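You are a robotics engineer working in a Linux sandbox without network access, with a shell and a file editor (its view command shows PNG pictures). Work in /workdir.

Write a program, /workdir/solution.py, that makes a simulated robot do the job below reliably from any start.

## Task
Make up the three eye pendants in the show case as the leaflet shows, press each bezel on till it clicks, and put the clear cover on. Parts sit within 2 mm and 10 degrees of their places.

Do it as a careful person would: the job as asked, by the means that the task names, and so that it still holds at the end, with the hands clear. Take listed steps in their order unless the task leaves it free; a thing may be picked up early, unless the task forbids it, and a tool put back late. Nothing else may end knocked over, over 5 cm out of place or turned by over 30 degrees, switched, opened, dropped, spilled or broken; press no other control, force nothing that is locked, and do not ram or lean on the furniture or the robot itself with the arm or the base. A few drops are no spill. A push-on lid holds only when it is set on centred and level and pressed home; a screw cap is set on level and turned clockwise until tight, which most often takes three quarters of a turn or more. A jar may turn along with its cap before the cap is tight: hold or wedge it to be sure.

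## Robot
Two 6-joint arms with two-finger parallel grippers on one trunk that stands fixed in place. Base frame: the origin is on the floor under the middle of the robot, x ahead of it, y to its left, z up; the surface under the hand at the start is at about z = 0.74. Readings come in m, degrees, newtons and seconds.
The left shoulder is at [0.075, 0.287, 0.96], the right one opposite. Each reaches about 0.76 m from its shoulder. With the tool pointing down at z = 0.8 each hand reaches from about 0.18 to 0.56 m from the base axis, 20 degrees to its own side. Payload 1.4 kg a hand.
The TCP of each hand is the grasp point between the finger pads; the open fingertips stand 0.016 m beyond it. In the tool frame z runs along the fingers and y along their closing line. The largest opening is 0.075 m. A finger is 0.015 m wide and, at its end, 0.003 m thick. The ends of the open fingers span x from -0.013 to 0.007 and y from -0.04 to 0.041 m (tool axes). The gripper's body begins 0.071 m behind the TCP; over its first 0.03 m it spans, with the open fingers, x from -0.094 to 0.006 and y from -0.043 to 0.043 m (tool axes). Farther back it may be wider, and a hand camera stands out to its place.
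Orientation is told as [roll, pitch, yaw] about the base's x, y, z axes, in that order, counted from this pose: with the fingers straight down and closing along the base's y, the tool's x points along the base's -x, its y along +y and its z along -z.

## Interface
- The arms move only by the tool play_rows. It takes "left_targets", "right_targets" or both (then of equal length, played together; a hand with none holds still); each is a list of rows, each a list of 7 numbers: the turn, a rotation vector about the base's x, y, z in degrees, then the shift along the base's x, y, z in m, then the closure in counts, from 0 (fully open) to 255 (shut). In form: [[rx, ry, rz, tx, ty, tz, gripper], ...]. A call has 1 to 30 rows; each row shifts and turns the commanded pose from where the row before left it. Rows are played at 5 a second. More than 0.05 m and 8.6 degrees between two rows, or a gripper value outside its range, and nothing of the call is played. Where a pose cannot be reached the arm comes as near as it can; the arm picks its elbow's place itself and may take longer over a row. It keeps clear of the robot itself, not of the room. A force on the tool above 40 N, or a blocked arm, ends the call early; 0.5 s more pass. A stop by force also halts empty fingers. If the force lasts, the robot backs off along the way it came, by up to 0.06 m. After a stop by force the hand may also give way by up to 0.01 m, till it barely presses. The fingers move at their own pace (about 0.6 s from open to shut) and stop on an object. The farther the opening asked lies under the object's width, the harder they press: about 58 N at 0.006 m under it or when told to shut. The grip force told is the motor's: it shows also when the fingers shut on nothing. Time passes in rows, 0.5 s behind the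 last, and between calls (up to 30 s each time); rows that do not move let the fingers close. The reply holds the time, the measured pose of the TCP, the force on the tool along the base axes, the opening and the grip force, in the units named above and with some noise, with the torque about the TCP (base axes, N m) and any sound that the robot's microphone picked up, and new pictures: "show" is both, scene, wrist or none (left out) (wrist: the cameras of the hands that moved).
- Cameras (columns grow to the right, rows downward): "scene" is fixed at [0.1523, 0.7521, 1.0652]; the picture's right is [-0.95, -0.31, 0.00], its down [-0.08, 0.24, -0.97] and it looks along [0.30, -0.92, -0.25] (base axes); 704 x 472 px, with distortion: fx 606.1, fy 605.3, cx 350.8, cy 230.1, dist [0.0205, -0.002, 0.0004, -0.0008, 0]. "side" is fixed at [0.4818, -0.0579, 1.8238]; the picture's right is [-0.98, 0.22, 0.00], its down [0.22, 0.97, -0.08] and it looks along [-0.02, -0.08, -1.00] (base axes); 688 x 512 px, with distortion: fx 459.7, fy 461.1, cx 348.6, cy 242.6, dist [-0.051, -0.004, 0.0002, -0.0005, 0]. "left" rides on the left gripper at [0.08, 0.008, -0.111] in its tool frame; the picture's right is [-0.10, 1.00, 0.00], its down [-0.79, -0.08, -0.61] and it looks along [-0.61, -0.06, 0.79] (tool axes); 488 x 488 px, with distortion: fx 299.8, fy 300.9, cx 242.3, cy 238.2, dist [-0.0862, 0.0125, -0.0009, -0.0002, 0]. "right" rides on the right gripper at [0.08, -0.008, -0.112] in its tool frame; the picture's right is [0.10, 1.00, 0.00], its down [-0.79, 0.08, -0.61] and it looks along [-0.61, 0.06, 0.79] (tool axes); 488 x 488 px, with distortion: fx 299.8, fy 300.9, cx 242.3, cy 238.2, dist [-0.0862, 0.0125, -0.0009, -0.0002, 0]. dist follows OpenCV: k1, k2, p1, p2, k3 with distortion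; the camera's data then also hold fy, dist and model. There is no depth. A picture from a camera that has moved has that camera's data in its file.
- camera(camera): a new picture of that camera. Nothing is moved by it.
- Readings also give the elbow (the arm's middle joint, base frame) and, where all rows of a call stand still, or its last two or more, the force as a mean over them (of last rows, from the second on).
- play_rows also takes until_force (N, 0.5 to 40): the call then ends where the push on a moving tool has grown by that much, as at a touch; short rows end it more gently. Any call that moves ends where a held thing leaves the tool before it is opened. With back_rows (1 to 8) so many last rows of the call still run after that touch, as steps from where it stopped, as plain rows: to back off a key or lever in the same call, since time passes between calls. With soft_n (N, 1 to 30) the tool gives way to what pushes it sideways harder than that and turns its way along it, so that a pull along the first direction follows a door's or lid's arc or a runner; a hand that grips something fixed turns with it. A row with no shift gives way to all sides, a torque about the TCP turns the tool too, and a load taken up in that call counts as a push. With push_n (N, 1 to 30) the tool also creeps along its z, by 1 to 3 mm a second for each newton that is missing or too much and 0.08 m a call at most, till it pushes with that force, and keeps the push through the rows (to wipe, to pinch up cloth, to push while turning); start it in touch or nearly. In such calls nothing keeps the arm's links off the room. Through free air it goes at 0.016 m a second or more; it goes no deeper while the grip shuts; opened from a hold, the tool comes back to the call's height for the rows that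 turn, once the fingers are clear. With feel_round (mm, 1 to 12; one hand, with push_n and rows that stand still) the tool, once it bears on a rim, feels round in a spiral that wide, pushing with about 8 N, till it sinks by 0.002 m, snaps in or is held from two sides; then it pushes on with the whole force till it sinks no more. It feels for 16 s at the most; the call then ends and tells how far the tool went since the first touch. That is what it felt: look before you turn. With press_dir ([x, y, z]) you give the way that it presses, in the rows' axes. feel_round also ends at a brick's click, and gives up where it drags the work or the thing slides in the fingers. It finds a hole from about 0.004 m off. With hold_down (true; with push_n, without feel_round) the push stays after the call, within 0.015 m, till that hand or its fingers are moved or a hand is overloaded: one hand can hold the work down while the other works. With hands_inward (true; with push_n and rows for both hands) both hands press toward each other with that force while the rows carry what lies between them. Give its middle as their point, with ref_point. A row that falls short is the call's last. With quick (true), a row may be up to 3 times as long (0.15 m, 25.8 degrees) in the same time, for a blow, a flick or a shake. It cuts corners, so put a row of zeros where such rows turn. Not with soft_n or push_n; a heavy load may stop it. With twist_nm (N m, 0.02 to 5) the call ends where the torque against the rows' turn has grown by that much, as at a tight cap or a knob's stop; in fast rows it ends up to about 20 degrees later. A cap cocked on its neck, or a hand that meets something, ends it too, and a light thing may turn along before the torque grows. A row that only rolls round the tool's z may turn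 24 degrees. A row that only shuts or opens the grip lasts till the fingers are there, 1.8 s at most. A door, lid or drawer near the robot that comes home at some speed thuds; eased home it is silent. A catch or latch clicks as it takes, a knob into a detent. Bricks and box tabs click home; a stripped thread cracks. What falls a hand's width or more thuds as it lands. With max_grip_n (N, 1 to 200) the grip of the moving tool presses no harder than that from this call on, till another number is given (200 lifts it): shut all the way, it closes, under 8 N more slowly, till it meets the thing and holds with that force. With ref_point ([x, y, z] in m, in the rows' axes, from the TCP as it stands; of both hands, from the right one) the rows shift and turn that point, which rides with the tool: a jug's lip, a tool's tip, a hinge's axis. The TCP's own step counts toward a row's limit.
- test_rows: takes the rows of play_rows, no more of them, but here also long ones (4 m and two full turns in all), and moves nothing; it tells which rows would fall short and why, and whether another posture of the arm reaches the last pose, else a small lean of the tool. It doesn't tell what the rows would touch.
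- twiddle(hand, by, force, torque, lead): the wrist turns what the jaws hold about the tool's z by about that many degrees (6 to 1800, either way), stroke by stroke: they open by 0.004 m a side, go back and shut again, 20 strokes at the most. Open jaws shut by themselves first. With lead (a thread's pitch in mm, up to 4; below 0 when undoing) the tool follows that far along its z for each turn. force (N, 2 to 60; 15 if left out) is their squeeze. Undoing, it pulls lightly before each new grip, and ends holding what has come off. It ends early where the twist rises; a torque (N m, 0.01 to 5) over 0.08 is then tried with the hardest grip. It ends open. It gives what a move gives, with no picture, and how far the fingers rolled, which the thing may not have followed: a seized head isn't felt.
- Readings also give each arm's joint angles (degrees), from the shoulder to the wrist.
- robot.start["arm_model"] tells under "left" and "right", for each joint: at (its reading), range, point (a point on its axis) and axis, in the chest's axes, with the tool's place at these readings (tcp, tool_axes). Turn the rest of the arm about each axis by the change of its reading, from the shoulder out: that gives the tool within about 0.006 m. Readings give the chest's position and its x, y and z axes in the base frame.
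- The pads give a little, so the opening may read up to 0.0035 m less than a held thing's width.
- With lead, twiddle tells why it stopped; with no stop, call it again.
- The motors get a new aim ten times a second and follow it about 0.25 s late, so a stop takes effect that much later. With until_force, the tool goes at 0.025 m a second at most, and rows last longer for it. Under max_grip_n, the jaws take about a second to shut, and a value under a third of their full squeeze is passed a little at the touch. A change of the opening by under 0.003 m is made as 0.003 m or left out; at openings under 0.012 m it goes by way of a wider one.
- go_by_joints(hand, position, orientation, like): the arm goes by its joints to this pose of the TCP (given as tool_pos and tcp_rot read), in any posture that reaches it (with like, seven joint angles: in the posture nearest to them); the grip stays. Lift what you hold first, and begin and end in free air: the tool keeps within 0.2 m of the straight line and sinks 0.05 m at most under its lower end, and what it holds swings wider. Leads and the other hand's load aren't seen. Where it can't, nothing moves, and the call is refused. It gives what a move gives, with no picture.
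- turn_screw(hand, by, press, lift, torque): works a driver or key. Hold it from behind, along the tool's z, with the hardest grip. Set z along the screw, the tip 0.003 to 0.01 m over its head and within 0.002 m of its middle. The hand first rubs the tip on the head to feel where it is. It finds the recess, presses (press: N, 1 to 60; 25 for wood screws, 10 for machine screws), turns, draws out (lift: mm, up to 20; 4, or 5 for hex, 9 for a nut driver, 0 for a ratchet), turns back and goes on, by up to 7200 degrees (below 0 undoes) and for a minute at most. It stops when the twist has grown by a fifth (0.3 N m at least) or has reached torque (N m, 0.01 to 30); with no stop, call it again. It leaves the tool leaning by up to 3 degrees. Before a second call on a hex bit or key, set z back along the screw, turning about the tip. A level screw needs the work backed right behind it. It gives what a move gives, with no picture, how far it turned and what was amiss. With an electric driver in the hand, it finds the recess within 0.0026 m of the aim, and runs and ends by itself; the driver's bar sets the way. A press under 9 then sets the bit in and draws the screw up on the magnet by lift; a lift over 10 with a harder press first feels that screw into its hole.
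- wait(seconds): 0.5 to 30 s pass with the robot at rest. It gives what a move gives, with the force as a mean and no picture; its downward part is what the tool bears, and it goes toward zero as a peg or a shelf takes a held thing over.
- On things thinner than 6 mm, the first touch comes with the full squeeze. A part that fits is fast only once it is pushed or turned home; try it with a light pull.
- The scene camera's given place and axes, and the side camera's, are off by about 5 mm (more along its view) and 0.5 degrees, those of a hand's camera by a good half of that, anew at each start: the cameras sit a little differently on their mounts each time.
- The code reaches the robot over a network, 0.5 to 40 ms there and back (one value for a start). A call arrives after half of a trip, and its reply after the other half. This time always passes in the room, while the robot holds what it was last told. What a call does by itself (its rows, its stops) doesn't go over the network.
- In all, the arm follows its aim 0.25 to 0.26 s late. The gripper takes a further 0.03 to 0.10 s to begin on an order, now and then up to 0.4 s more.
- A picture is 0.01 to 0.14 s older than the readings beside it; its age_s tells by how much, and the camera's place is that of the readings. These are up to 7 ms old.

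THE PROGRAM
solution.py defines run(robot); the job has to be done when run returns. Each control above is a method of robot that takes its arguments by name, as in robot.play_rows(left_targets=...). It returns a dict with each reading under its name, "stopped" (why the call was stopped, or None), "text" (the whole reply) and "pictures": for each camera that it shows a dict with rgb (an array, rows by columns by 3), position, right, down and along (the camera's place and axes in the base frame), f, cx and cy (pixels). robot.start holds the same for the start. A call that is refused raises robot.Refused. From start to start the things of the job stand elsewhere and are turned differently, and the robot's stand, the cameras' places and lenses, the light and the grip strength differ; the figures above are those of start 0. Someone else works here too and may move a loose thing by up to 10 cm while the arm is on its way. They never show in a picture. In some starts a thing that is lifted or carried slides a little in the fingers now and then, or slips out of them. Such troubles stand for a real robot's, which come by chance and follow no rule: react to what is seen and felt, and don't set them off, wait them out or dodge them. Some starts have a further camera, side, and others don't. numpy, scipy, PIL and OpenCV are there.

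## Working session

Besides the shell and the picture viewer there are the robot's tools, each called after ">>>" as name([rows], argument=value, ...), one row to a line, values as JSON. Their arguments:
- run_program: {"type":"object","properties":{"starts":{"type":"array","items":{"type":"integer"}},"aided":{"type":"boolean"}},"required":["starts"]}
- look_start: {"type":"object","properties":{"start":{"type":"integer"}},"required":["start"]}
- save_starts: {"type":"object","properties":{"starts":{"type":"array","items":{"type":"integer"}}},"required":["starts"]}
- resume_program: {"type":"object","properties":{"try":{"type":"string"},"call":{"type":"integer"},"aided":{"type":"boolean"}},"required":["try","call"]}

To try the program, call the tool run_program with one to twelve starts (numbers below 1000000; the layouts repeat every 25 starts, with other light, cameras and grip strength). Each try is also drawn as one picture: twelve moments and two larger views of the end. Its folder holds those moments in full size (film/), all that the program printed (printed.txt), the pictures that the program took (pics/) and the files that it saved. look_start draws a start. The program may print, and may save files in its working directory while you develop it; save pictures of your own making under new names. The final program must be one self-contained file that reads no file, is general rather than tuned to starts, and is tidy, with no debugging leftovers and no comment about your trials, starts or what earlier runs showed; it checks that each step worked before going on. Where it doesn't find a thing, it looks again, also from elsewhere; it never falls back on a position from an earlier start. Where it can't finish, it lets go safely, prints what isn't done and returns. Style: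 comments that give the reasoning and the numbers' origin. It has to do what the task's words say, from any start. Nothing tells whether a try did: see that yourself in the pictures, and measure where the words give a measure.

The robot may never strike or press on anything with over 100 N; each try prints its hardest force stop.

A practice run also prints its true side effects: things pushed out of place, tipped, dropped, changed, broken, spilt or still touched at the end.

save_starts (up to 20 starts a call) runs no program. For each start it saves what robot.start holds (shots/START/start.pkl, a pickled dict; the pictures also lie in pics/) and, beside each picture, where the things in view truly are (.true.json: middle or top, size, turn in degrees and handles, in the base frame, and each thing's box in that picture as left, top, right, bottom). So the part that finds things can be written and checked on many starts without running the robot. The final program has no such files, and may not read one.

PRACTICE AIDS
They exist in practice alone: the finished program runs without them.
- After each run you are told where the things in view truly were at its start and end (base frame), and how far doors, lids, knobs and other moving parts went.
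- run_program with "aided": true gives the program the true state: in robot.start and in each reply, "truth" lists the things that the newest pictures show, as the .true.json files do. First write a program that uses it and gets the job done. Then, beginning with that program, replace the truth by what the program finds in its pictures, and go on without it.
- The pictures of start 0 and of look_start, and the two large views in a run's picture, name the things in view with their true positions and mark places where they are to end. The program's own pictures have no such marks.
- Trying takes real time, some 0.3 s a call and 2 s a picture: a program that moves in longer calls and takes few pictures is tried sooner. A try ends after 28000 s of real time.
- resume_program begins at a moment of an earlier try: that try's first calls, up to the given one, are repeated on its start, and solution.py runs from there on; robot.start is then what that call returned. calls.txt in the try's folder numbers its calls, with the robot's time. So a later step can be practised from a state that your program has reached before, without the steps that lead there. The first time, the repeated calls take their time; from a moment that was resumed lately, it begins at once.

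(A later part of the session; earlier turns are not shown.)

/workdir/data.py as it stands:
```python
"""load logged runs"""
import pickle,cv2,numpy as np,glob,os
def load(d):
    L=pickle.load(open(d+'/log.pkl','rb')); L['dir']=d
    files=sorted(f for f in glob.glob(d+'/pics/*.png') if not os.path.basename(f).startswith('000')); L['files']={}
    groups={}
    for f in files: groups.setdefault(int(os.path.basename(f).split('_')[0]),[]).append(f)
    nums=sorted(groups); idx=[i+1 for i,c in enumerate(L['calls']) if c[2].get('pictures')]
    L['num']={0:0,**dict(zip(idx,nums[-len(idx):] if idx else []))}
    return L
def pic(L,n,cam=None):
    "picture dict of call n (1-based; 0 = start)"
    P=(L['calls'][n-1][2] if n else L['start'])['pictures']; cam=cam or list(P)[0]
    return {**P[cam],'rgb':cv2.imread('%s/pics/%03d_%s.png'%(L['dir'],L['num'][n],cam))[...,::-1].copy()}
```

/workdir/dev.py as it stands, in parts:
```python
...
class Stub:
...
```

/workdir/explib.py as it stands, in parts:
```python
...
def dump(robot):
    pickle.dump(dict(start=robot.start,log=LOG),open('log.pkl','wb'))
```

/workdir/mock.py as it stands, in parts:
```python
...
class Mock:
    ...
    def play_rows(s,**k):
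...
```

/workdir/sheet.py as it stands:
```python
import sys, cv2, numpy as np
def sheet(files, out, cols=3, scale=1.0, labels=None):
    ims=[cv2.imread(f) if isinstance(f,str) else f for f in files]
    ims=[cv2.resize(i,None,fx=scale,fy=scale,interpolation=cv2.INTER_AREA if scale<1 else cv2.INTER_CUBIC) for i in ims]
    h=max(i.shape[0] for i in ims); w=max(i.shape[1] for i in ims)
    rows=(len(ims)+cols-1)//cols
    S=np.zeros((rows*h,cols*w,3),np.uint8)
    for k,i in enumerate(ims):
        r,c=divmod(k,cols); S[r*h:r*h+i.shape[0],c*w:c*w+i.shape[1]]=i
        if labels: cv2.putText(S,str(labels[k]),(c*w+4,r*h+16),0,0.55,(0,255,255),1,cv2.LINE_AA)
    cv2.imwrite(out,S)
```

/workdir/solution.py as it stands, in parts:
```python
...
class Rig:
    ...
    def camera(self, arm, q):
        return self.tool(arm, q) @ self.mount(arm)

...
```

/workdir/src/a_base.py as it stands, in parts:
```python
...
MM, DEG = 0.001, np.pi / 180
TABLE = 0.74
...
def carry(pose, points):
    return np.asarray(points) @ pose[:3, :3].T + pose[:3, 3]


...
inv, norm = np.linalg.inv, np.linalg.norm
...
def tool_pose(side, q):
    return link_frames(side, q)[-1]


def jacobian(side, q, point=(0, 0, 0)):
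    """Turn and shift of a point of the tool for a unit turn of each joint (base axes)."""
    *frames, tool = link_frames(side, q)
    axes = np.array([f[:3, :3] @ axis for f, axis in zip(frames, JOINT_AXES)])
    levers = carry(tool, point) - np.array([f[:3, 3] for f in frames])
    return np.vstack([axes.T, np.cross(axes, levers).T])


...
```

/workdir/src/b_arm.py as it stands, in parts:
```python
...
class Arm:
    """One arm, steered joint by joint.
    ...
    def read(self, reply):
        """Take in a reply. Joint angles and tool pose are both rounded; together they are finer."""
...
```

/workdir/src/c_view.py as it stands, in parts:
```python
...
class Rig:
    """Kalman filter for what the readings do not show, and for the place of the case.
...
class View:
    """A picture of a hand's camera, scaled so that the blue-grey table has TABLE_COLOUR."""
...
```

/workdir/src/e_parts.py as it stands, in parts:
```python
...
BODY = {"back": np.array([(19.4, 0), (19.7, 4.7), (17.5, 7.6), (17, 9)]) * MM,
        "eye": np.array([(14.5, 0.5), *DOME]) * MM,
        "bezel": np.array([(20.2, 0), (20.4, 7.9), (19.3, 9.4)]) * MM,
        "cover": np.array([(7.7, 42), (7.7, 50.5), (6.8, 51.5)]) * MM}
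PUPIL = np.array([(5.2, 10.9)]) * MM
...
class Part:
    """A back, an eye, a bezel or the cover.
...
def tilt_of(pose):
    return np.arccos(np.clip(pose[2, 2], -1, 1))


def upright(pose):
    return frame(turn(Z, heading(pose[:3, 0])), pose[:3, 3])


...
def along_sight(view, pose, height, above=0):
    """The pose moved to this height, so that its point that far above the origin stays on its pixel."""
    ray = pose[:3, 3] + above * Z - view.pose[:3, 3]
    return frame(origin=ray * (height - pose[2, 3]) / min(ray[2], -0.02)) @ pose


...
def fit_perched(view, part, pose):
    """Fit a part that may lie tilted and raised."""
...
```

```bash
cd /workdir && python - <<'E'
from dev import *
L=pickle.load(open('runs/025_start117/log.pkl','rb'))
a=Arm(Stub(L),'left'); P=tool_pose(1,a.q)
for n,(nm,k,r) in enumerate(L['calls'],1):
    if nm=='play_rows' and 264<=n<=286:
        a.read(r); print(n,round(r['time'],1),a.q/DEG,'tau',jacobian(1,a.q).T@np.r_[a.moment,a.force],r['left_elbow'],r.get('heard'))
print(L['calls'][267][2]['text'][-700:])
E
ls runs/025_start117 runs/025_start117/film; cat runs/025_start117/printed.txt | tail -5 | cut -c1-400
```

```text
264 399.7 [-28.97  55.88  58.    34.01   3.51  14.1 ] tau [ 0.3   0.16 -0.29 -0.37 -0.09  0.05] [0.269, 0.184, 1.1081] None
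265 400.6 [-28.92  55.82  58.1   33.99   3.62  14.11] tau [ 0.5  -0.03 -0.08 -0.07 -0.17  0.06] [0.2688, 0.1851, 1.1081] None
266 403.1 [-28.11  64.43  38.94  53.93  17.8   47.71] tau [-0.37  0.65  0.41  0.14  0.1  -0.01] [0.288, 0.178, 1.0741] None
268 406.6 [-30.82  68.72  34.18  58.35  -8.69 -17.8 ] tau [ 0.32 -1.85 -1.25 -0.48 -0.02 -0.04] [0.2879, 0.1639, 1.0559] None
269 407.9 [-30.7   68.72  32.23  57.43  -9.1  -17.8 ] tau [-0.57 -0.13 -0.75 -1.    0.22 -0.11] [0.2891, 0.1641, 1.0559] None
270 409.3 [-30.6   69.5   31.92  65.43  -9.2  -17.82] tau [ 0.11  0.86  0.75  0.5  -0.01  0.04] [0.29, 0.1639, 1.052] None
271 410.6 [-30.52  70.11  31.1   66.59  -9.1  -17.79] tau [-0.19 -0.53 -0.8  -0.82  0.06 -0.1 ] [0.2909, 0.1642, 1.05] None
272 412.2 [-30.38  68.11  35.62  65.82  -9.11 -17.71] tau [ 0.55  6.6   8.11  6.76 -0.04  0.37] [0.2889, 0.1661, 1.0581] None
273 413.0 [-30.45  69.59  35.77  66.07  -9.   -17.78] tau [-0.07 -0.82 -1.51 -1.56  0.03 -0.14] [0.2899, 0.164, 1.0521] None
274 414.3 [-30.43  68.96  34.2   61.42  -9.09 -18.12] tau [-0.31 -0.6  -0.91 -0.89  0.09 -0.07] [0.2898, 0.165, 1.0549] None
275 415.8 [-30.38  66.79  32.18  61.98  -9.22 -18.5 ] tau [ 0.7   2.17  2.69  2.39 -0.2   0.15] [0.2872, 0.167, 1.0639] None
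276 416.6 [-30.43  66.8   33.59  61.98  -9.28 -18.5 ] tau [ 0.51  3.72  4.68  4.12 -0.13  0.27] [0.2872, 0.167, 1.0639] None
277 418.8 [-27.75  69.87  36.28  61.08   9.9   14.89] tau [ 0.19  0.5   0.71  0.66 -0.01  0.04] [0.2971, 0.1751, 1.0511] None
278 420.1 [-27.71  70.82  34.73  62.73   8.91  14.88] tau [ 0.2  -0.94 -1.45 -1.41 -0.07  0.1 ] [0.2979, 0.1751, 1.0473] None
279 421.7 [-27.71  69.81  33.71  64.4    7.81  14.9 ] tau [-0.41  5.39  6.53  5.53  0.04 -0.24] [0.297, 0.1751, 1.0509] None
280 422.6 [-27.64  69.9   36.32  64.12   8.03  14.9 ] tau [0.01 0.44 0.71 0.7  0.04 0.01] [0.2968, 0.176, 1.051] None
281 423.9 [-27.71  69.86  35.56  65.67   8.02  14.82] tau [ 0.08 -1.79 -1.79 -1.28  0.03  0.06] [0.2969, 0.175, 1.0509] None
282 425.5 [-27.74  68.09  31.8   65.21   8.02  14.82] tau [-0.34  3.61  4.55  4.02  0.07 -0.14] [0.294, 0.1771, 1.0591] None
283 426.2 [-27.72  68.63  35.9   65.19   8.01  14.87] tau [-0.75  6.34  7.86  6.53  0.14 -0.29] [0.295, 0.1762, 1.0559] None
284 428.8 [-27.92  64.2   34.89  58.19  17.6   48.51] tau [ 0.17  0.75  1.03  0.93 -0.   -0.13] [0.2879, 0.1789, 1.0751] None
286 432.7 [-31.67  65.89  34.08  52.58 -14.5  -29.6 ] tau [-0.38  0.39  0.87  0.97  0.1   0.02] [0.2821, 0.1631, 1.068] None
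ft_elbow: [0.2879, 0.1639, 1.0559]
right_tool_pos: [0.3217, -0.3006, 0.9724]
right_tcp_rot: [-0.4, -0.5, -0.6]
right_wrist_force: [-0.2, 0.6, -0.4]
right_moment: [0.01, -0.02, 0.0]
right_gripper_width: 0.0746
right_grasp_force: 0.1
right_joint angles: [0.0, 6.9, 0.0, 98.9, 73.7, 90.4, 0.6]
right_elbow: [0.1119, -0.3, 1.2221]
left joints allow a turn about the tool's z of: [140.0, -100.0]
chest position: [-0.0001, -0.0001, 0.96]
chest axes: [[1.0, 0.0, 0.0001], [0.0, 1.0, 0.0], [-0.0001, 0.0, 1.0]]
stops so far: 1, the hardest at 43 N
stopped in row 14 (left hand): the force on the tool passed its limit at 43 N (the readings are from after the stop); the commanded pose is now the measured one
runs/025_start117:
calls.txt
film
film.png
log.pkl
out.txt
pics
printed.txt
solution.py

runs/025_start117/film:
00_0s.png
01_40s.png
02_81s.png
03_142s.png
04_195s.png
05_273s.png
06_376s.png
07_519s.png
08_675s.png
09_837s.png
10_980s.png
11_1131s.png
The three pendants are made up and the cover is on.
```

```bash
cd /workdir
sed -n 266,271p runs/025_start117/calls.txt | cut -c1-150; python - <<'E'
import pickle
L=pickle.load(open('runs/025_start117/log.pkl','rb')); rows=L['calls'][267][1]['left_targets']
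open('solution.py','w').write('''import numpy as np
ROWS=%r
def run(robot):
    f=open('out.txt','w')
    def play(rows):
        r=robot.play_rows(left_targets=rows); print(round(r['time'],1),len(rows),r['left_tool_pos'],np.delete(r['left_joint angles'],2),r['left_wrist_force'],r['left_moment'],(r['stopped'] or '')[:60],file=f,flush=True)
    play(ROWS[:10])
    for k in range(10,16): play(ROWS[k:k+1])
    for k in range(3): play([[0]*7])
    for k in range(4): play([[0,0,0,0,0,.008,0]])
    for k in range(3): play([[0]*7])
'''%rows)
import numpy as np; np.set_printoptions(precision=3,suppress=True); print(np.array(rows)[:,:6]*[1,1,1,1e3,1e3,1e3])
E
```

```text
266 403.1 s play_rows
267 403.2 s camera
268 406.6 s play_rows
269 407.9 s play_rows
270 409.3 s play_rows
271 410.6 s play_rows
[[-0.12   0.013  0.021  0.135 -1.798 -1.4  ]
 [ 0.655  0.746  6.173 -0.115 -0.61   0.481]
 [ 0.471  1.073  5.999 -0.385  1.55  -0.068]
 [ 0.289  0.886  6.057 -0.222  1.109  0.135]
 [ 0.106  0.697  6.103 -0.012  0.683  0.315]
 [-0.075  0.505  6.139  0.244  0.279  0.479]
 [-0.255  0.312  6.164  0.543 -0.095  0.632]
 [-0.433  0.117  6.179  0.881 -0.432  0.78 ]
 [-0.61  -0.079  6.182  1.252 -0.726  0.931]
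 [-0.783 -0.276  6.176  1.651 -0.973  1.089]
 [-0.954 -0.474  6.159  2.071 -1.167  1.263]
 [-1.122 -0.672  6.131  2.504 -1.307  1.456]
 [-1.285 -0.871  6.094  2.94  -1.39   1.674]
 [-1.444 -1.07   6.046  3.373 -1.416  1.921]
 [ 0.    -0.     0.     0.     0.     0.   ]
 [ 0.215  0.64  -0.275 -0.576  3.017 -2.281]]
```

>>> resume_program(try="025_start117", call=267, aided=true)

```text
start 117: the program ran to its end; ended at 418 s after 17 calls; force stops 1, the hardest at 40 N; side effects: none; picture: runs/026_start117/film.png
truly, at the start (base frame, m): show case middle [0.507, 0.032, 0.755], turned -178.0 degrees; locket back middle [0.263, -0.228, 0.744], turned -47.0 degrees; locket eye middle [0.447, 0.258, 0.754], turned 58.0 degrees; locket back middle [0.471, -0.37, 0.744], turned 165.0 degrees; locket eye middle [0.342, 0.345, 0.746], turned -20.0 degrees; locket back middle [0.555, -0.157, 0.744], turned -109.0 degrees; locket eye middle [0.397, 0.286, 0.754], turned 118.0 degrees; case cover middle [0.575, 0.31, 0.766], turned -89.0 degrees; snap bezel middle [0.576, -0.076, 0.745], turned 27.0 degrees; snap bezel middle [0.299, -0.064, 0.745], turned -123.0 degrees; snap bezel middle [0.567, 0.173, 0.745], turned -135.0 degrees; drying board middle [0.425, 0.275, 0.747], turned -61.0 degrees; clay horn middle [0.45, 0.53, 0.76], turned -90.0 degrees; clay horn middle [0.508, 0.53, 0.76], turned -90.0 degrees; clay horn middle [0.566, 0.53, 0.76], turned -90.0 degrees; clay horn middle [0.624, 0.53, 0.76], turned -90.0 degrees
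truly, at the end (base frame, m): show case middle [0.507, 0.032, 0.755], turned -178.0 degrees; locket back middle [0.567, 0.032, 0.773], turned -179.0 degrees; locket eye middle [0.476, 0.329, 0.746], turned 127.0 degrees; locket back middle [0.471, -0.37, 0.744], turned 165.0 degrees; locket eye middle [0.342, 0.345, 0.746], turned -20.0 degrees; locket back middle [0.555, -0.157, 0.744], turned -109.0 degrees; locket eye middle [0.359, 0.265, 0.746], turned 128.0 degrees; case cover middle [0.575, 0.31, 0.766], turned -89.0 degrees; snap bezel middle [0.576, -0.076, 0.745], turned 27.0 degrees; snap bezel middle [0.299, -0.064, 0.745], turned -123.0 degrees; snap bezel middle [0.567, 0.173, 0.745], turned -135.0 degrees; drying board middle [0.429, 0.273, 0.747], turned -60.0 degrees; leaflet middle [0.751, 0.051, 0.873], turned -85.0 degrees
```

```bash
cd /workdir && cat runs/026_start117/out.txt
```

```text
405.8 10 [0.5513, 0.0207, 0.833] [30.6 67.7 33.3 57.1 94.7  5.8] [-11.3, 7.5, -4.1] [-0.05, 0.0, -0.05] 
406.8 1 [0.5335, 0.0316, 0.8034] [30.7 69.7 35.3 59.1 96.8 11.2] [2.1, -1.4, -1.4] [0.02, 0.02, 0.0] stopped in row 1 (left hand): the force on the tool passed i
407.6 1 [0.5337, 0.031, 0.8029] [30.7 69.9 35.  59.4 97.8 16.4] [4.6, -3.0, 0.7] [0.0, 0.05, -0.06] 
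408.3 1 [0.5406, 0.027, 0.8106] [30.6 69.  35.3 58.2 99.1 22.3] [4.6, -2.6, 0.3] [0.03, 0.06, 0.0] 
409.0 1 [0.5454, 0.025, 0.8166] [ 30.5  68.2  35.6  57.5 100.3  28. ] [-3.4, 2.1, 0.0] [-0.01, -0.06, -0.05] 
409.8 1 [0.5457, 0.0247, 0.8174] [ 30.5  68.2  35.5  57.5 100.3  28. ] [-2.5, 1.1, -0.2] [-0.01, -0.01, -0.01] 
410.5 1 [0.5466, 0.0256, 0.817] [ 30.4  68.4  35.1  57.7 100.2  27.9] [1.2, -1.2, -0.1] [-0.03, 0.0, 0.0] 
411.2 1 [0.5466, 0.0257, 0.817] [ 30.4  68.4  35.1  57.7 100.2  27.9] [0.8, -1.0, -0.4] [-0.03, 0.02, -0.04] 
411.9 1 [0.5466, 0.0257, 0.817] [ 30.4  68.4  35.1  57.7 100.2  27.9] [0.2, -1.0, 0.0] [-0.01, 0.0, 0.01] 
412.7 1 [0.5466, 0.0258, 0.8169] [ 30.4  68.4  35.1  57.7 100.2  27.9] [0.0, -1.3, 0.3] [-0.01, -0.01, 0.01] 
413.4 1 [0.5442, 0.027, 0.8245] [ 30.4  67.7  34.8  59.1 100.2  27.9] [-2.8, 1.6, 0.4] [-0.03, -0.01, 0.0] 
414.1 1 [0.5461, 0.0261, 0.8398] [ 30.3  67.1  32.6  61.  100.2  27.9] [-4.3, 2.6, -0.1] [-0.08, -0.03, -0.04] 
414.9 1 [0.5388, 0.03, 0.8355] [ 30.4  67.7  32.1  63.1 100.3  28. ] [-9.8, 4.5, -2.0] [-0.05, -0.04, -0.02] 
415.6 1 [0.5202, 0.0413, 0.8212] [ 30.4  67.2  35.9  64.9 100.3  27.9] [-22.8, 13.3, -3.6] [0.0, -0.01, 0.02] 
416.3 1 [0.5154, 0.0443, 0.8135] [ 30.3  67.7  36.6  65.2 100.3  27.9] [-27.6, 17.3, -5.1] [-0.02, -0.01, 0.02] 
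417.0 1 [0.5154, 0.0443, 0.8135] [ 30.3  67.7  36.5  65.2 100.3  27.9] [-27.1, 16.2, -5.6] [-0.03, -0.03, -0.02] 
417.8 1 [0.5154, 0.0443, 0.8134] [ 30.3  67.7  36.5  65.2 100.3  27.9] [-28.6, 16.5, -5.0] [-0.04, -0.02, -0.01] 
```

```bash
cd /workdir && python - <<'E'
open('e13.py','w').write('''
def run(robot):
    f=open('out.txt','w'); a=Arm(robot,'left'); np.set_printoptions(precision=1,suppress=True)
    def go(q):
        try: a.play([np.array(q)*DEG]*1); a.play([a.aim]*3); t=''
        except Trouble as e: t='STOP'; a.aim=a.q.copy()
        print(np.array(q),'dq',a.q/DEG-q,a.force,t,file=f,flush=True)
    for j1,j2,j4,j5 in ((-30.4,66,62,-9),(-30.4,55,62,-9),(-10,66,62,-9),(-30.4,66,40,-9),(-30.4,66,62,15)):
        for j3 in (38,33,30,27):
            go([j1,j2,j3,j4,j5,0])
            if (j1,j2,j3,j4,j5)==(-30.4,66,30,62,-9): robot.camera(camera='scene'); robot.camera(camera='side')
''')
E
cat src/a_base.py src/b_arm.py e13.py > solution.py
```

```text
(no output)
```

>>> resume_program(try="025_start117", call=267, aided=true)

```text
start 117: the program ran to its end; ended at 445 s after 40 calls; force stops 2, the hardest at 40 N; side effects: none; picture: runs/027_start117/film.png
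truly, at the start (base frame, m): show case middle [0.507, 0.032, 0.755], turned -178.0 degrees; locket back middle [0.263, -0.228, 0.744], turned -47.0 degrees; locket eye middle [0.447, 0.258, 0.754], turned 58.0 degrees; locket back middle [0.471, -0.37, 0.744], turned 165.0 degrees; locket eye middle [0.342, 0.345, 0.746], turned -20.0 degrees; locket back middle [0.555, -0.157, 0.744], turned -109.0 degrees; locket eye middle [0.397, 0.286, 0.754], turned 118.0 degrees; case cover middle [0.575, 0.31, 0.766], turned -89.0 degrees; snap bezel middle [0.576, -0.076, 0.745], turned 27.0 degrees; snap bezel middle [0.299, -0.064, 0.745], turned -123.0 degrees; snap bezel middle [0.567, 0.173, 0.745], turned -135.0 degrees; drying board middle [0.425, 0.275, 0.747], turned -61.0 degrees; clay horn middle [0.45, 0.53, 0.76], turned -90.0 degrees; clay horn middle [0.508, 0.53, 0.76], turned -90.0 degrees; clay horn middle [0.566, 0.53, 0.76], turned -90.0 degrees; clay horn middle [0.624, 0.53, 0.76], turned -90.0 degrees
truly, at the end (base frame, m): show case middle [0.507, 0.032, 0.755], turned -178.0 degrees; locket back middle [0.567, 0.032, 0.773], turned -179.0 degrees; locket eye middle [0.476, 0.329, 0.746], turned 127.0 degrees; locket back middle [0.471, -0.37, 0.744], turned 165.0 degrees; locket eye middle [0.342, 0.345, 0.746], turned -20.0 degrees; locket back middle [0.555, -0.157, 0.744], turned -109.0 degrees; locket eye middle [0.359, 0.265, 0.746], turned 128.0 degrees; case cover middle [0.575, 0.31, 0.766], turned -89.0 degrees; snap bezel middle [0.576, -0.076, 0.745], turned 27.0 degrees; snap bezel middle [0.299, -0.064, 0.745], turned -123.0 degrees; snap bezel middle [0.567, 0.173, 0.745], turned -135.0 degrees; leaflet middle [0.751, 0.051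, 0.873], turned -85.0 degrees; drying board middle [0.429, 0.273, 0.747], turned -60.0 degrees
```

```bash
cd /workdir && cat runs/027_start117/out.txt; ls runs/027_start117/pics | tail -4; python -c "
from sheet import *
import glob
f=sorted(glob.glob('runs/027_start117/pics/*_s*.png'))[-2:]
sheet(f,'tmp/s.png',2,1)"
```

```text
[-30.4  66.   38.   62.   -9.    0. ] dq [ 0.  -0.6 -3.1  1.9 -0.9  0.9] [-3.6  2.1 -0.6] 
[-30.4  66.   33.   62.   -9.    0. ] dq [ 0.  -0.4 -0.7  1.7 -1.   0.9] [-9.8  6.2 -2.4] 
[-30.4  66.   30.   62.   -9.    0. ] dq [ 0.1  2.1  5.3  2.9 -1.   0.8] [ 0.5 -0.1 -1.1] STOP
[-30.4  66.   27.   62.   -9.    0. ] dq [ 0.1 -0.5  8.3  0.9 -0.4  0.4] [ 0.  -0.1 -0.4] STOP
[-30.4  55.   38.   62.   -9.    0. ] dq [ 0.   0.8 -2.8 -0.  -0.5  0.4] [ 3.9 -2.8  1.2] 
[-30.4  55.   33.   62.   -9.    0. ] dq [ 0.1 -0.8 -2.9 -0.7 -0.4  0.5] [-4.3  2.1 -1.5] 
[-30.4  55.   30.   62.   -9.    0. ] dq [ 0.1 -0.7  0.3 -1.  -0.3  0.5] [-8.9  5.9 -3.5] 
[-30.4  55.   27.   62.   -9.    0. ] dq [ 0.1  1.3  6.  -0.1 -0.4  0.6] [-17.4  10.   -9.9] 
[-10  66  38  62  -9   0] dq [-0.8 -2.1 -1.5 -0.4 -0.2 -0.2] [ 1.3 -0.1  0.1] 
[-10  66  33  62  -9   0] dq [-0.7 -2.3  0.4 -1.5 -0.2 -0.1] [-3.1  1.3 -0.1] 
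[-10  66  30  62  -9   0] dq [-0.6 -2.4  6.5 -2.  -0.2 -0.1] [-22.5   4.8  -5.4] 
[-10  66  27  62  -9   0] dq [-0.8 -1.1 10.9 -1.  -0.2 -0.1] [ 5.7 -1.2 -0.9] STOP
[-30.4  66.   38.   40.   -9.    0. ] dq [ 0.1 -0.2  0.1 -1.2 -0.4 -0.4] [ 3.1 -1.4 -0.1] 
[-30.4  66.   33.   40.   -9.    0. ] dq [ 0.1 -1.7  2.7 -2.8 -0.5 -0.3] [-2.9  0.7  0.1] 
[-30.4  66.   30.   40.   -9.    0. ] dq [ 0.1 -2.5  2.2 -2.6 -0.5 -0.2] [-4.3  3.5 -0.2] 
[-30.4  66.   27.   40.   -9.    0. ] dq [ 0.2 -2.4  6.1 -2.4 -0.4 -0.1] [-14.3   8.   -4.1] 
[-30.4  66.   38.   62.   15.    0. ] dq [ 0.2 -0.8  0.5 -1.3 -0.5 -0.8] [ 2.9 -1.7  1. ] 
[-30.4  66.   33.   62.   15.    0. ] dq [ 0.2 -2.7  1.6 -1.6 -0.5 -0.7] [-3.5  2.1 -1. ] 
[-30.4  66.   30.   62.   15.    0. ] dq [ 0.2 -2.6  2.4 -1.9 -0.5 -0.6] [-2.6  2.9 -0.7] 
[-30.4  66.   27.   62.   15.    0. ] dq [ 0.2 -2.3  3.8 -1.5 -0.3 -0.6] [-1.2  0.9 -0.1] 
314_scene.json
314_scene.png
315_side.json
315_side.png
```

View /workdir/tmp/s.png

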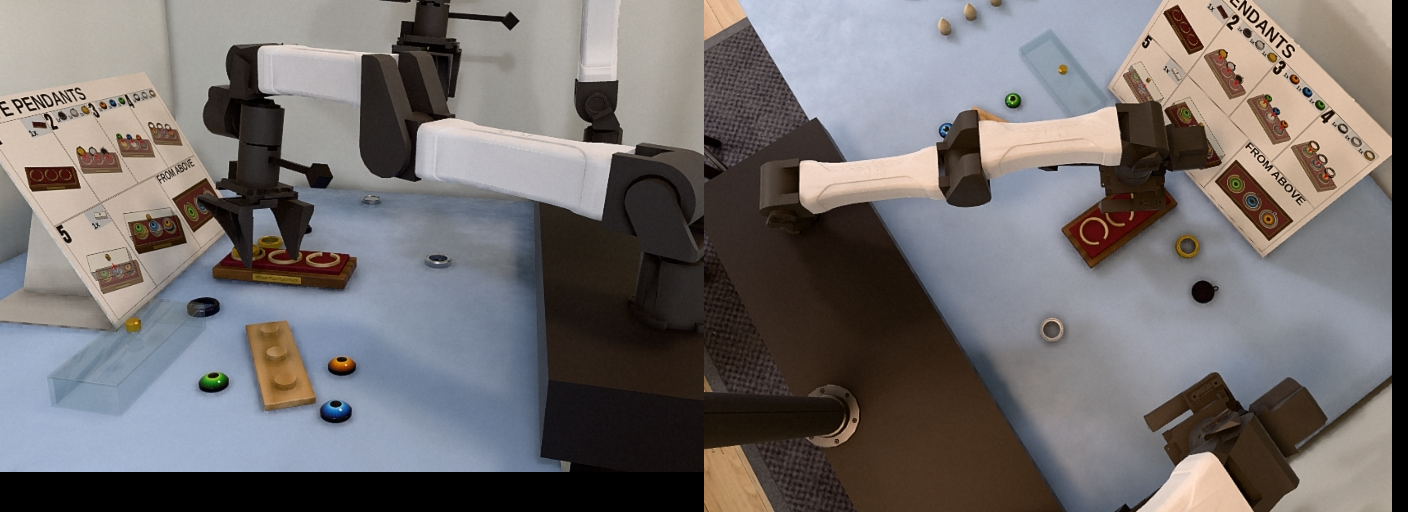

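```bash
cd /workdir && cat > t72.py <<'E'
"eye heights: estimate minus truth"
from dev import *
import collections
E=collections.defaultdict(list)
for d in sorted(glob.glob('runs/025*')+glob.glob('runs/024*')):
    L=pickle.load(open(d+'/log.pkl','rb')); N=L['notes']; last=None; line=[]
    for i,(n,a,k) in enumerate(N):
        if a[:1]==('   perch',): last=a
        if k.get('stage')=='examine' and 'eye' in k['part']:
            ts=[t for t in L['calls'][n-1][2].get('truth',[]) if t['name']=='locket eye']
            if not ts: continue
            t=min(ts,key=lambda t:norm((t['centre']-k['pose'][:3,3])[:2])); z=(t['centre'][2]-.746)*1e3
            E[d[5:8],k['part'],z>1.5].append(last[2]-z)
            if z>1.5:
                g=[(b,m) for m,b,_ in N[i:i+25] if b[:1] in(('   straddle',),('   gripped',),('TROUBLE',))]; j=[x for x,(b,m) in enumerate(g) if b[0]!='   straddle'][:1]
                if j and j[0]: line.append('%s z%d t%d est%.0f/%d tip%.0f %s'%(k['part'][0],round(z),t['tilt'],last[2],last[1],g[j[0]-1][0][3],'w%.0f'%g[j[0]][0][1] if g[j[0]][0][0]!='TROUBLE' else 'T'))
    if line: print(d[5:8],d[14:],'; '.join(line))
for k,v in sorted(E.items()): print(k,len(v),np.percentile(v,[0,10,50,90,100]).round(1))
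E
python t72.py
```

```text
024 100 b z4 t20 est5/19 tip6 w29
024 104 g z5 t21 est7/19 tip7 w29
024 105 g z10 t26 est4/21 tip-0 w27; b z8 t0 est7/3 tip13 T; b z8 t0 est6/3 tip7 w29
024 107 b z6 t28 est4/23 tip8 w29
024 108 g z15 t0 est15/3 tip14 w29; o z4 t18 est2/13 tip1 w29
024 111 g z5 t23 est-1/19 tip-1 w28; o z11 t20 est10/16 tip13 w29
025 110 o z13 t24 est16/22 tip16 w29
025 115 b z5 t22 est4/20 tip5 w29
025 116 g z5 t21 est8/20 tip8 w29
025 117 g z8 t0 est10/1 tip14 T; g z8 t0 est11/1 tip12 w29; o z8 t0 est12/2 tip15 w19; o z8 t0 est13/2 tip16 w0; o z8 t0 est14/3 tip16 w11; o z8 t0 est13/3 tip18 T; o z8 t0 est13/2 tip18 T
025 119 b z6 t26 est9/24 tip10 w29
025 120 g z6 t26 est10/24 tip8 w29; o z6 t28 est10/27 tip9 w29; o z6 t28 est11/26 tip9 w29
025 122 g z9 t0 est10/1 tip10 w29
025 123 o z14 t26 est11/17 tip17 w29; o z14 t26 est18/25 tip17 w29
('024', 'blue eye', False) 29 [-4.3 -3.  -0.8  1.3 14.8]
('024', 'blue eye', True) 4 [-1.9 -1.8 -1.1  0.8  1.5]
('024', 'green eye', False) 26 [-3.9 -3.4 -1.4  0.4  1.9]
('024', 'green eye', True) 7 [-8.9 -7.2 -3.7  1.8  2.1]
('024', 'orange eye', False) 30 [-7.2 -2.2  0.4  1.7  2.4]
('024', 'orange eye', True) 2 [-2.3 -2.2 -1.8 -1.4 -1.3]
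('025', 'blue eye', False) 22 [-0.2  0.7  3.2  5.9 12.4]
('025', 'blue eye', True) 2 [-0.8 -0.5  0.9  2.2  2.6]
('025', 'green eye', False) 22 [0.7 1.1 3.  5.4 6.5]
('025', 'green eye', True) 5 [1.1 1.6 3.  3.5 3.5]
('025', 'orange eye', False) 22 [ 2.3  2.5  4.   8.3 10.5]
('025', 'orange eye', True) 11 [-3.1  3.2  4.5  5.7  6. ]
```

```bash
cd /workdir && cat > t73.py <<'E'
"collect eye examine views -> tmp/eyes.pkl"
from dev import *
import copy,multiprocessing
def one(d):
    L=load(d); N=L['notes']; S={n:k['rig'] for n,a,k in N if 'rig' in k}; robot=Stub(L); arms={n:Arm(robot,n) for n in('left','right')}; rig=Rig(robot,arms.values()); out=[]
    want={n:k for n,a,k in N if k.get('stage') in('examine','track') and 'eye' in k['part']}
    for n,(name,kw,r) in enumerate(L['calls'],1):
        if 'time' in r and n+1 in want:
            for a in arms.values(): a.read(r)
        if n in want:
            k=want[n]; ts=[t for t in r.get('truth',[]) if t['name']=='locket eye']
            if not ts: continue
            t=min(ts,key=lambda t:norm((t['centre']-k['pose'][:3,3])[:2])); c=list(r['pictures'])[0]
            rg=copy.copy(rig); rg.state=S[n].copy(); a=copy.copy(arms[c]); a.robot=a.true_pose=None; rg.mounts={a:rig.mounts[arms[c]]}
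            out.append(dict(d=d[5:8]+'_'+d[14:],n=n,rig=rg,arm=a,pic=pic(L,n),name=k['part'],stage=k['stage'],pose=k['pose'],t=t))
    return out
R=sum(multiprocessing.Pool(2).map(one,sorted(glob.glob('runs/025*')+glob.glob('runs/024*'))),[]); pickle.dump(R,open('tmp/eyes.pkl','wb')); print(len(R))
E
python t73.py; cat > t74.py <<'E'
from dev import *
import multiprocessing
R=[s for s in pickle.load(open('tmp/eyes.pkl','rb')) if s['stage']=='examine' and norm((s['t']['centre']-s['pose'][:3,3])[:2])<.04]
B0=BODY['eye'].copy(); P0=PUPIL.copy()
def test(par):
    sc,pu=par; BODY['eye']=B0*[sc,1]; PUPIL[:]=P0*[pu,1]; E=[]
    for s in R:
        v=View(s['rig'],s['arm'],s['pic']); p=Part('eye',s['name'].split()[0]); z=s['t']['centre'][2]-.006
        f=fit_perched(v,p,along_sight(v,upright(s['pose']),TABLE,p.waist)); E.append((['green','blue','orange'].index(p.colour),z>.7415,(carry(f.pose,.006*Z)[2]-s['t']['centre'][2])*1e3,tilt_of(f.pose)/DEG-s['t']['tilt'],f.share))
    E=np.array(E); return par,[np.percentile(E[(E[:,0]==c),2],[5,50,95]).round(1) for c in range(3)],'perched',np.percentile(E[E[:,1]>0,2],[0,50,100]).round(1),np.percentile(E[E[:,1]>0,3],[5,50,95]).round(0),E[:,4].mean().round(3)
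for r in multiprocessing.Pool(2).map(test,[(1,1),(1.02,1),(1.03,1),(1.02,1.04)]): print(*r)
E
time python t74.py
```

```text
476
(1, 1) [array([0.6, 2.5, 6.3]), array([0.5, 2.6, 8.5]), array([1.2, 3.9, 7.5])] perched [-1.3  2.7  5.8] [-2. -0.  4.] 0.982
(1.02, 1) [array([-3. , -0.7,  2.1]), array([-3.5, -0.9,  5.8]), array([-2.1,  0.2,  3.4])] perched [-5.2 -0.6  6.4] [-3. -0.  3.] 0.981
(1.03, 1) [array([-4.8, -2.5,  0.3]), array([-5.2, -2.6,  2.9]), array([-3.8, -1.5,  1.7])] perched [-7.2 -2.7  4.8] [-3. -0.  3.] 0.977
(1.02, 1.04) [array([-3.5, -1.2,  1.6]), array([-3.5, -1.3,  3.8]), array([-2.3, -0. ,  3.4])] perched [-5.1 -1.2  3.1] [-2.  0.  3.] 0.981
real	1m14.161s
user	2m25.078s
sys	0m1.022s
```

```bash
cd /workdir
python - <<'E'
import json,glob,numpy as np,collections
T=collections.defaultdict(dict)
for s in range(25):
    for f in glob.glob('shots/%d/pics/*.true.json'%s):
        j=json.load(open(f)); j=j if isinstance(j,list) else j.get('things',j)
        for t in j: T[t['name']][s,tuple(t['centre'])]=t
for k,v in T.items():
    c=np.array([t['centre'] for t in v.values()]); print(k,len(v),c.min(0),c.max(0),list(v.values())[0].get('size'))
print([(s,c[:2]) for (s,c) in T['leaflet'] if abs(c[1])>.25 or c[0]<.7])
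E
```

```text
show case 25 [ 0.315 -0.203  0.755] [0.627 0.065 0.755] [0.192, 0.086, 0.03]
locket back 75 [ 0.263 -0.55   0.744] [0.72  0.147 0.744] [0.039, 0.048, 0.009]
locket eye 75 [ 0.334 -0.16   0.746] [0.653 0.426 0.761] [0.03, 0.03, 0.012]
case cover 25 [ 0.351 -0.016  0.766] [0.696 0.412 0.766] [0.182, 0.074, 0.052]
snap bezel 75 [ 0.264 -0.467  0.745] [0.786 0.173 0.745] [0.041, 0.041, 0.009]
drying board 23 [0.38  0.038 0.747] [0.518 0.324 0.747] [0.17, 0.05, 0.015]
clay horn 48 [0.45 0.28 0.76] [0.616 0.53  0.76 ] [0.022, 0.022, 0.04]
dragon eye 11 [0.45  0.405 0.75 ] [0.5   0.655 0.75 ] [0.05, 0.05, 0.02]
clay eyelid 8 [0.533 0.433 0.757] [0.583 0.583 0.757] [0.104, 0.052, 0.034]
[]
```

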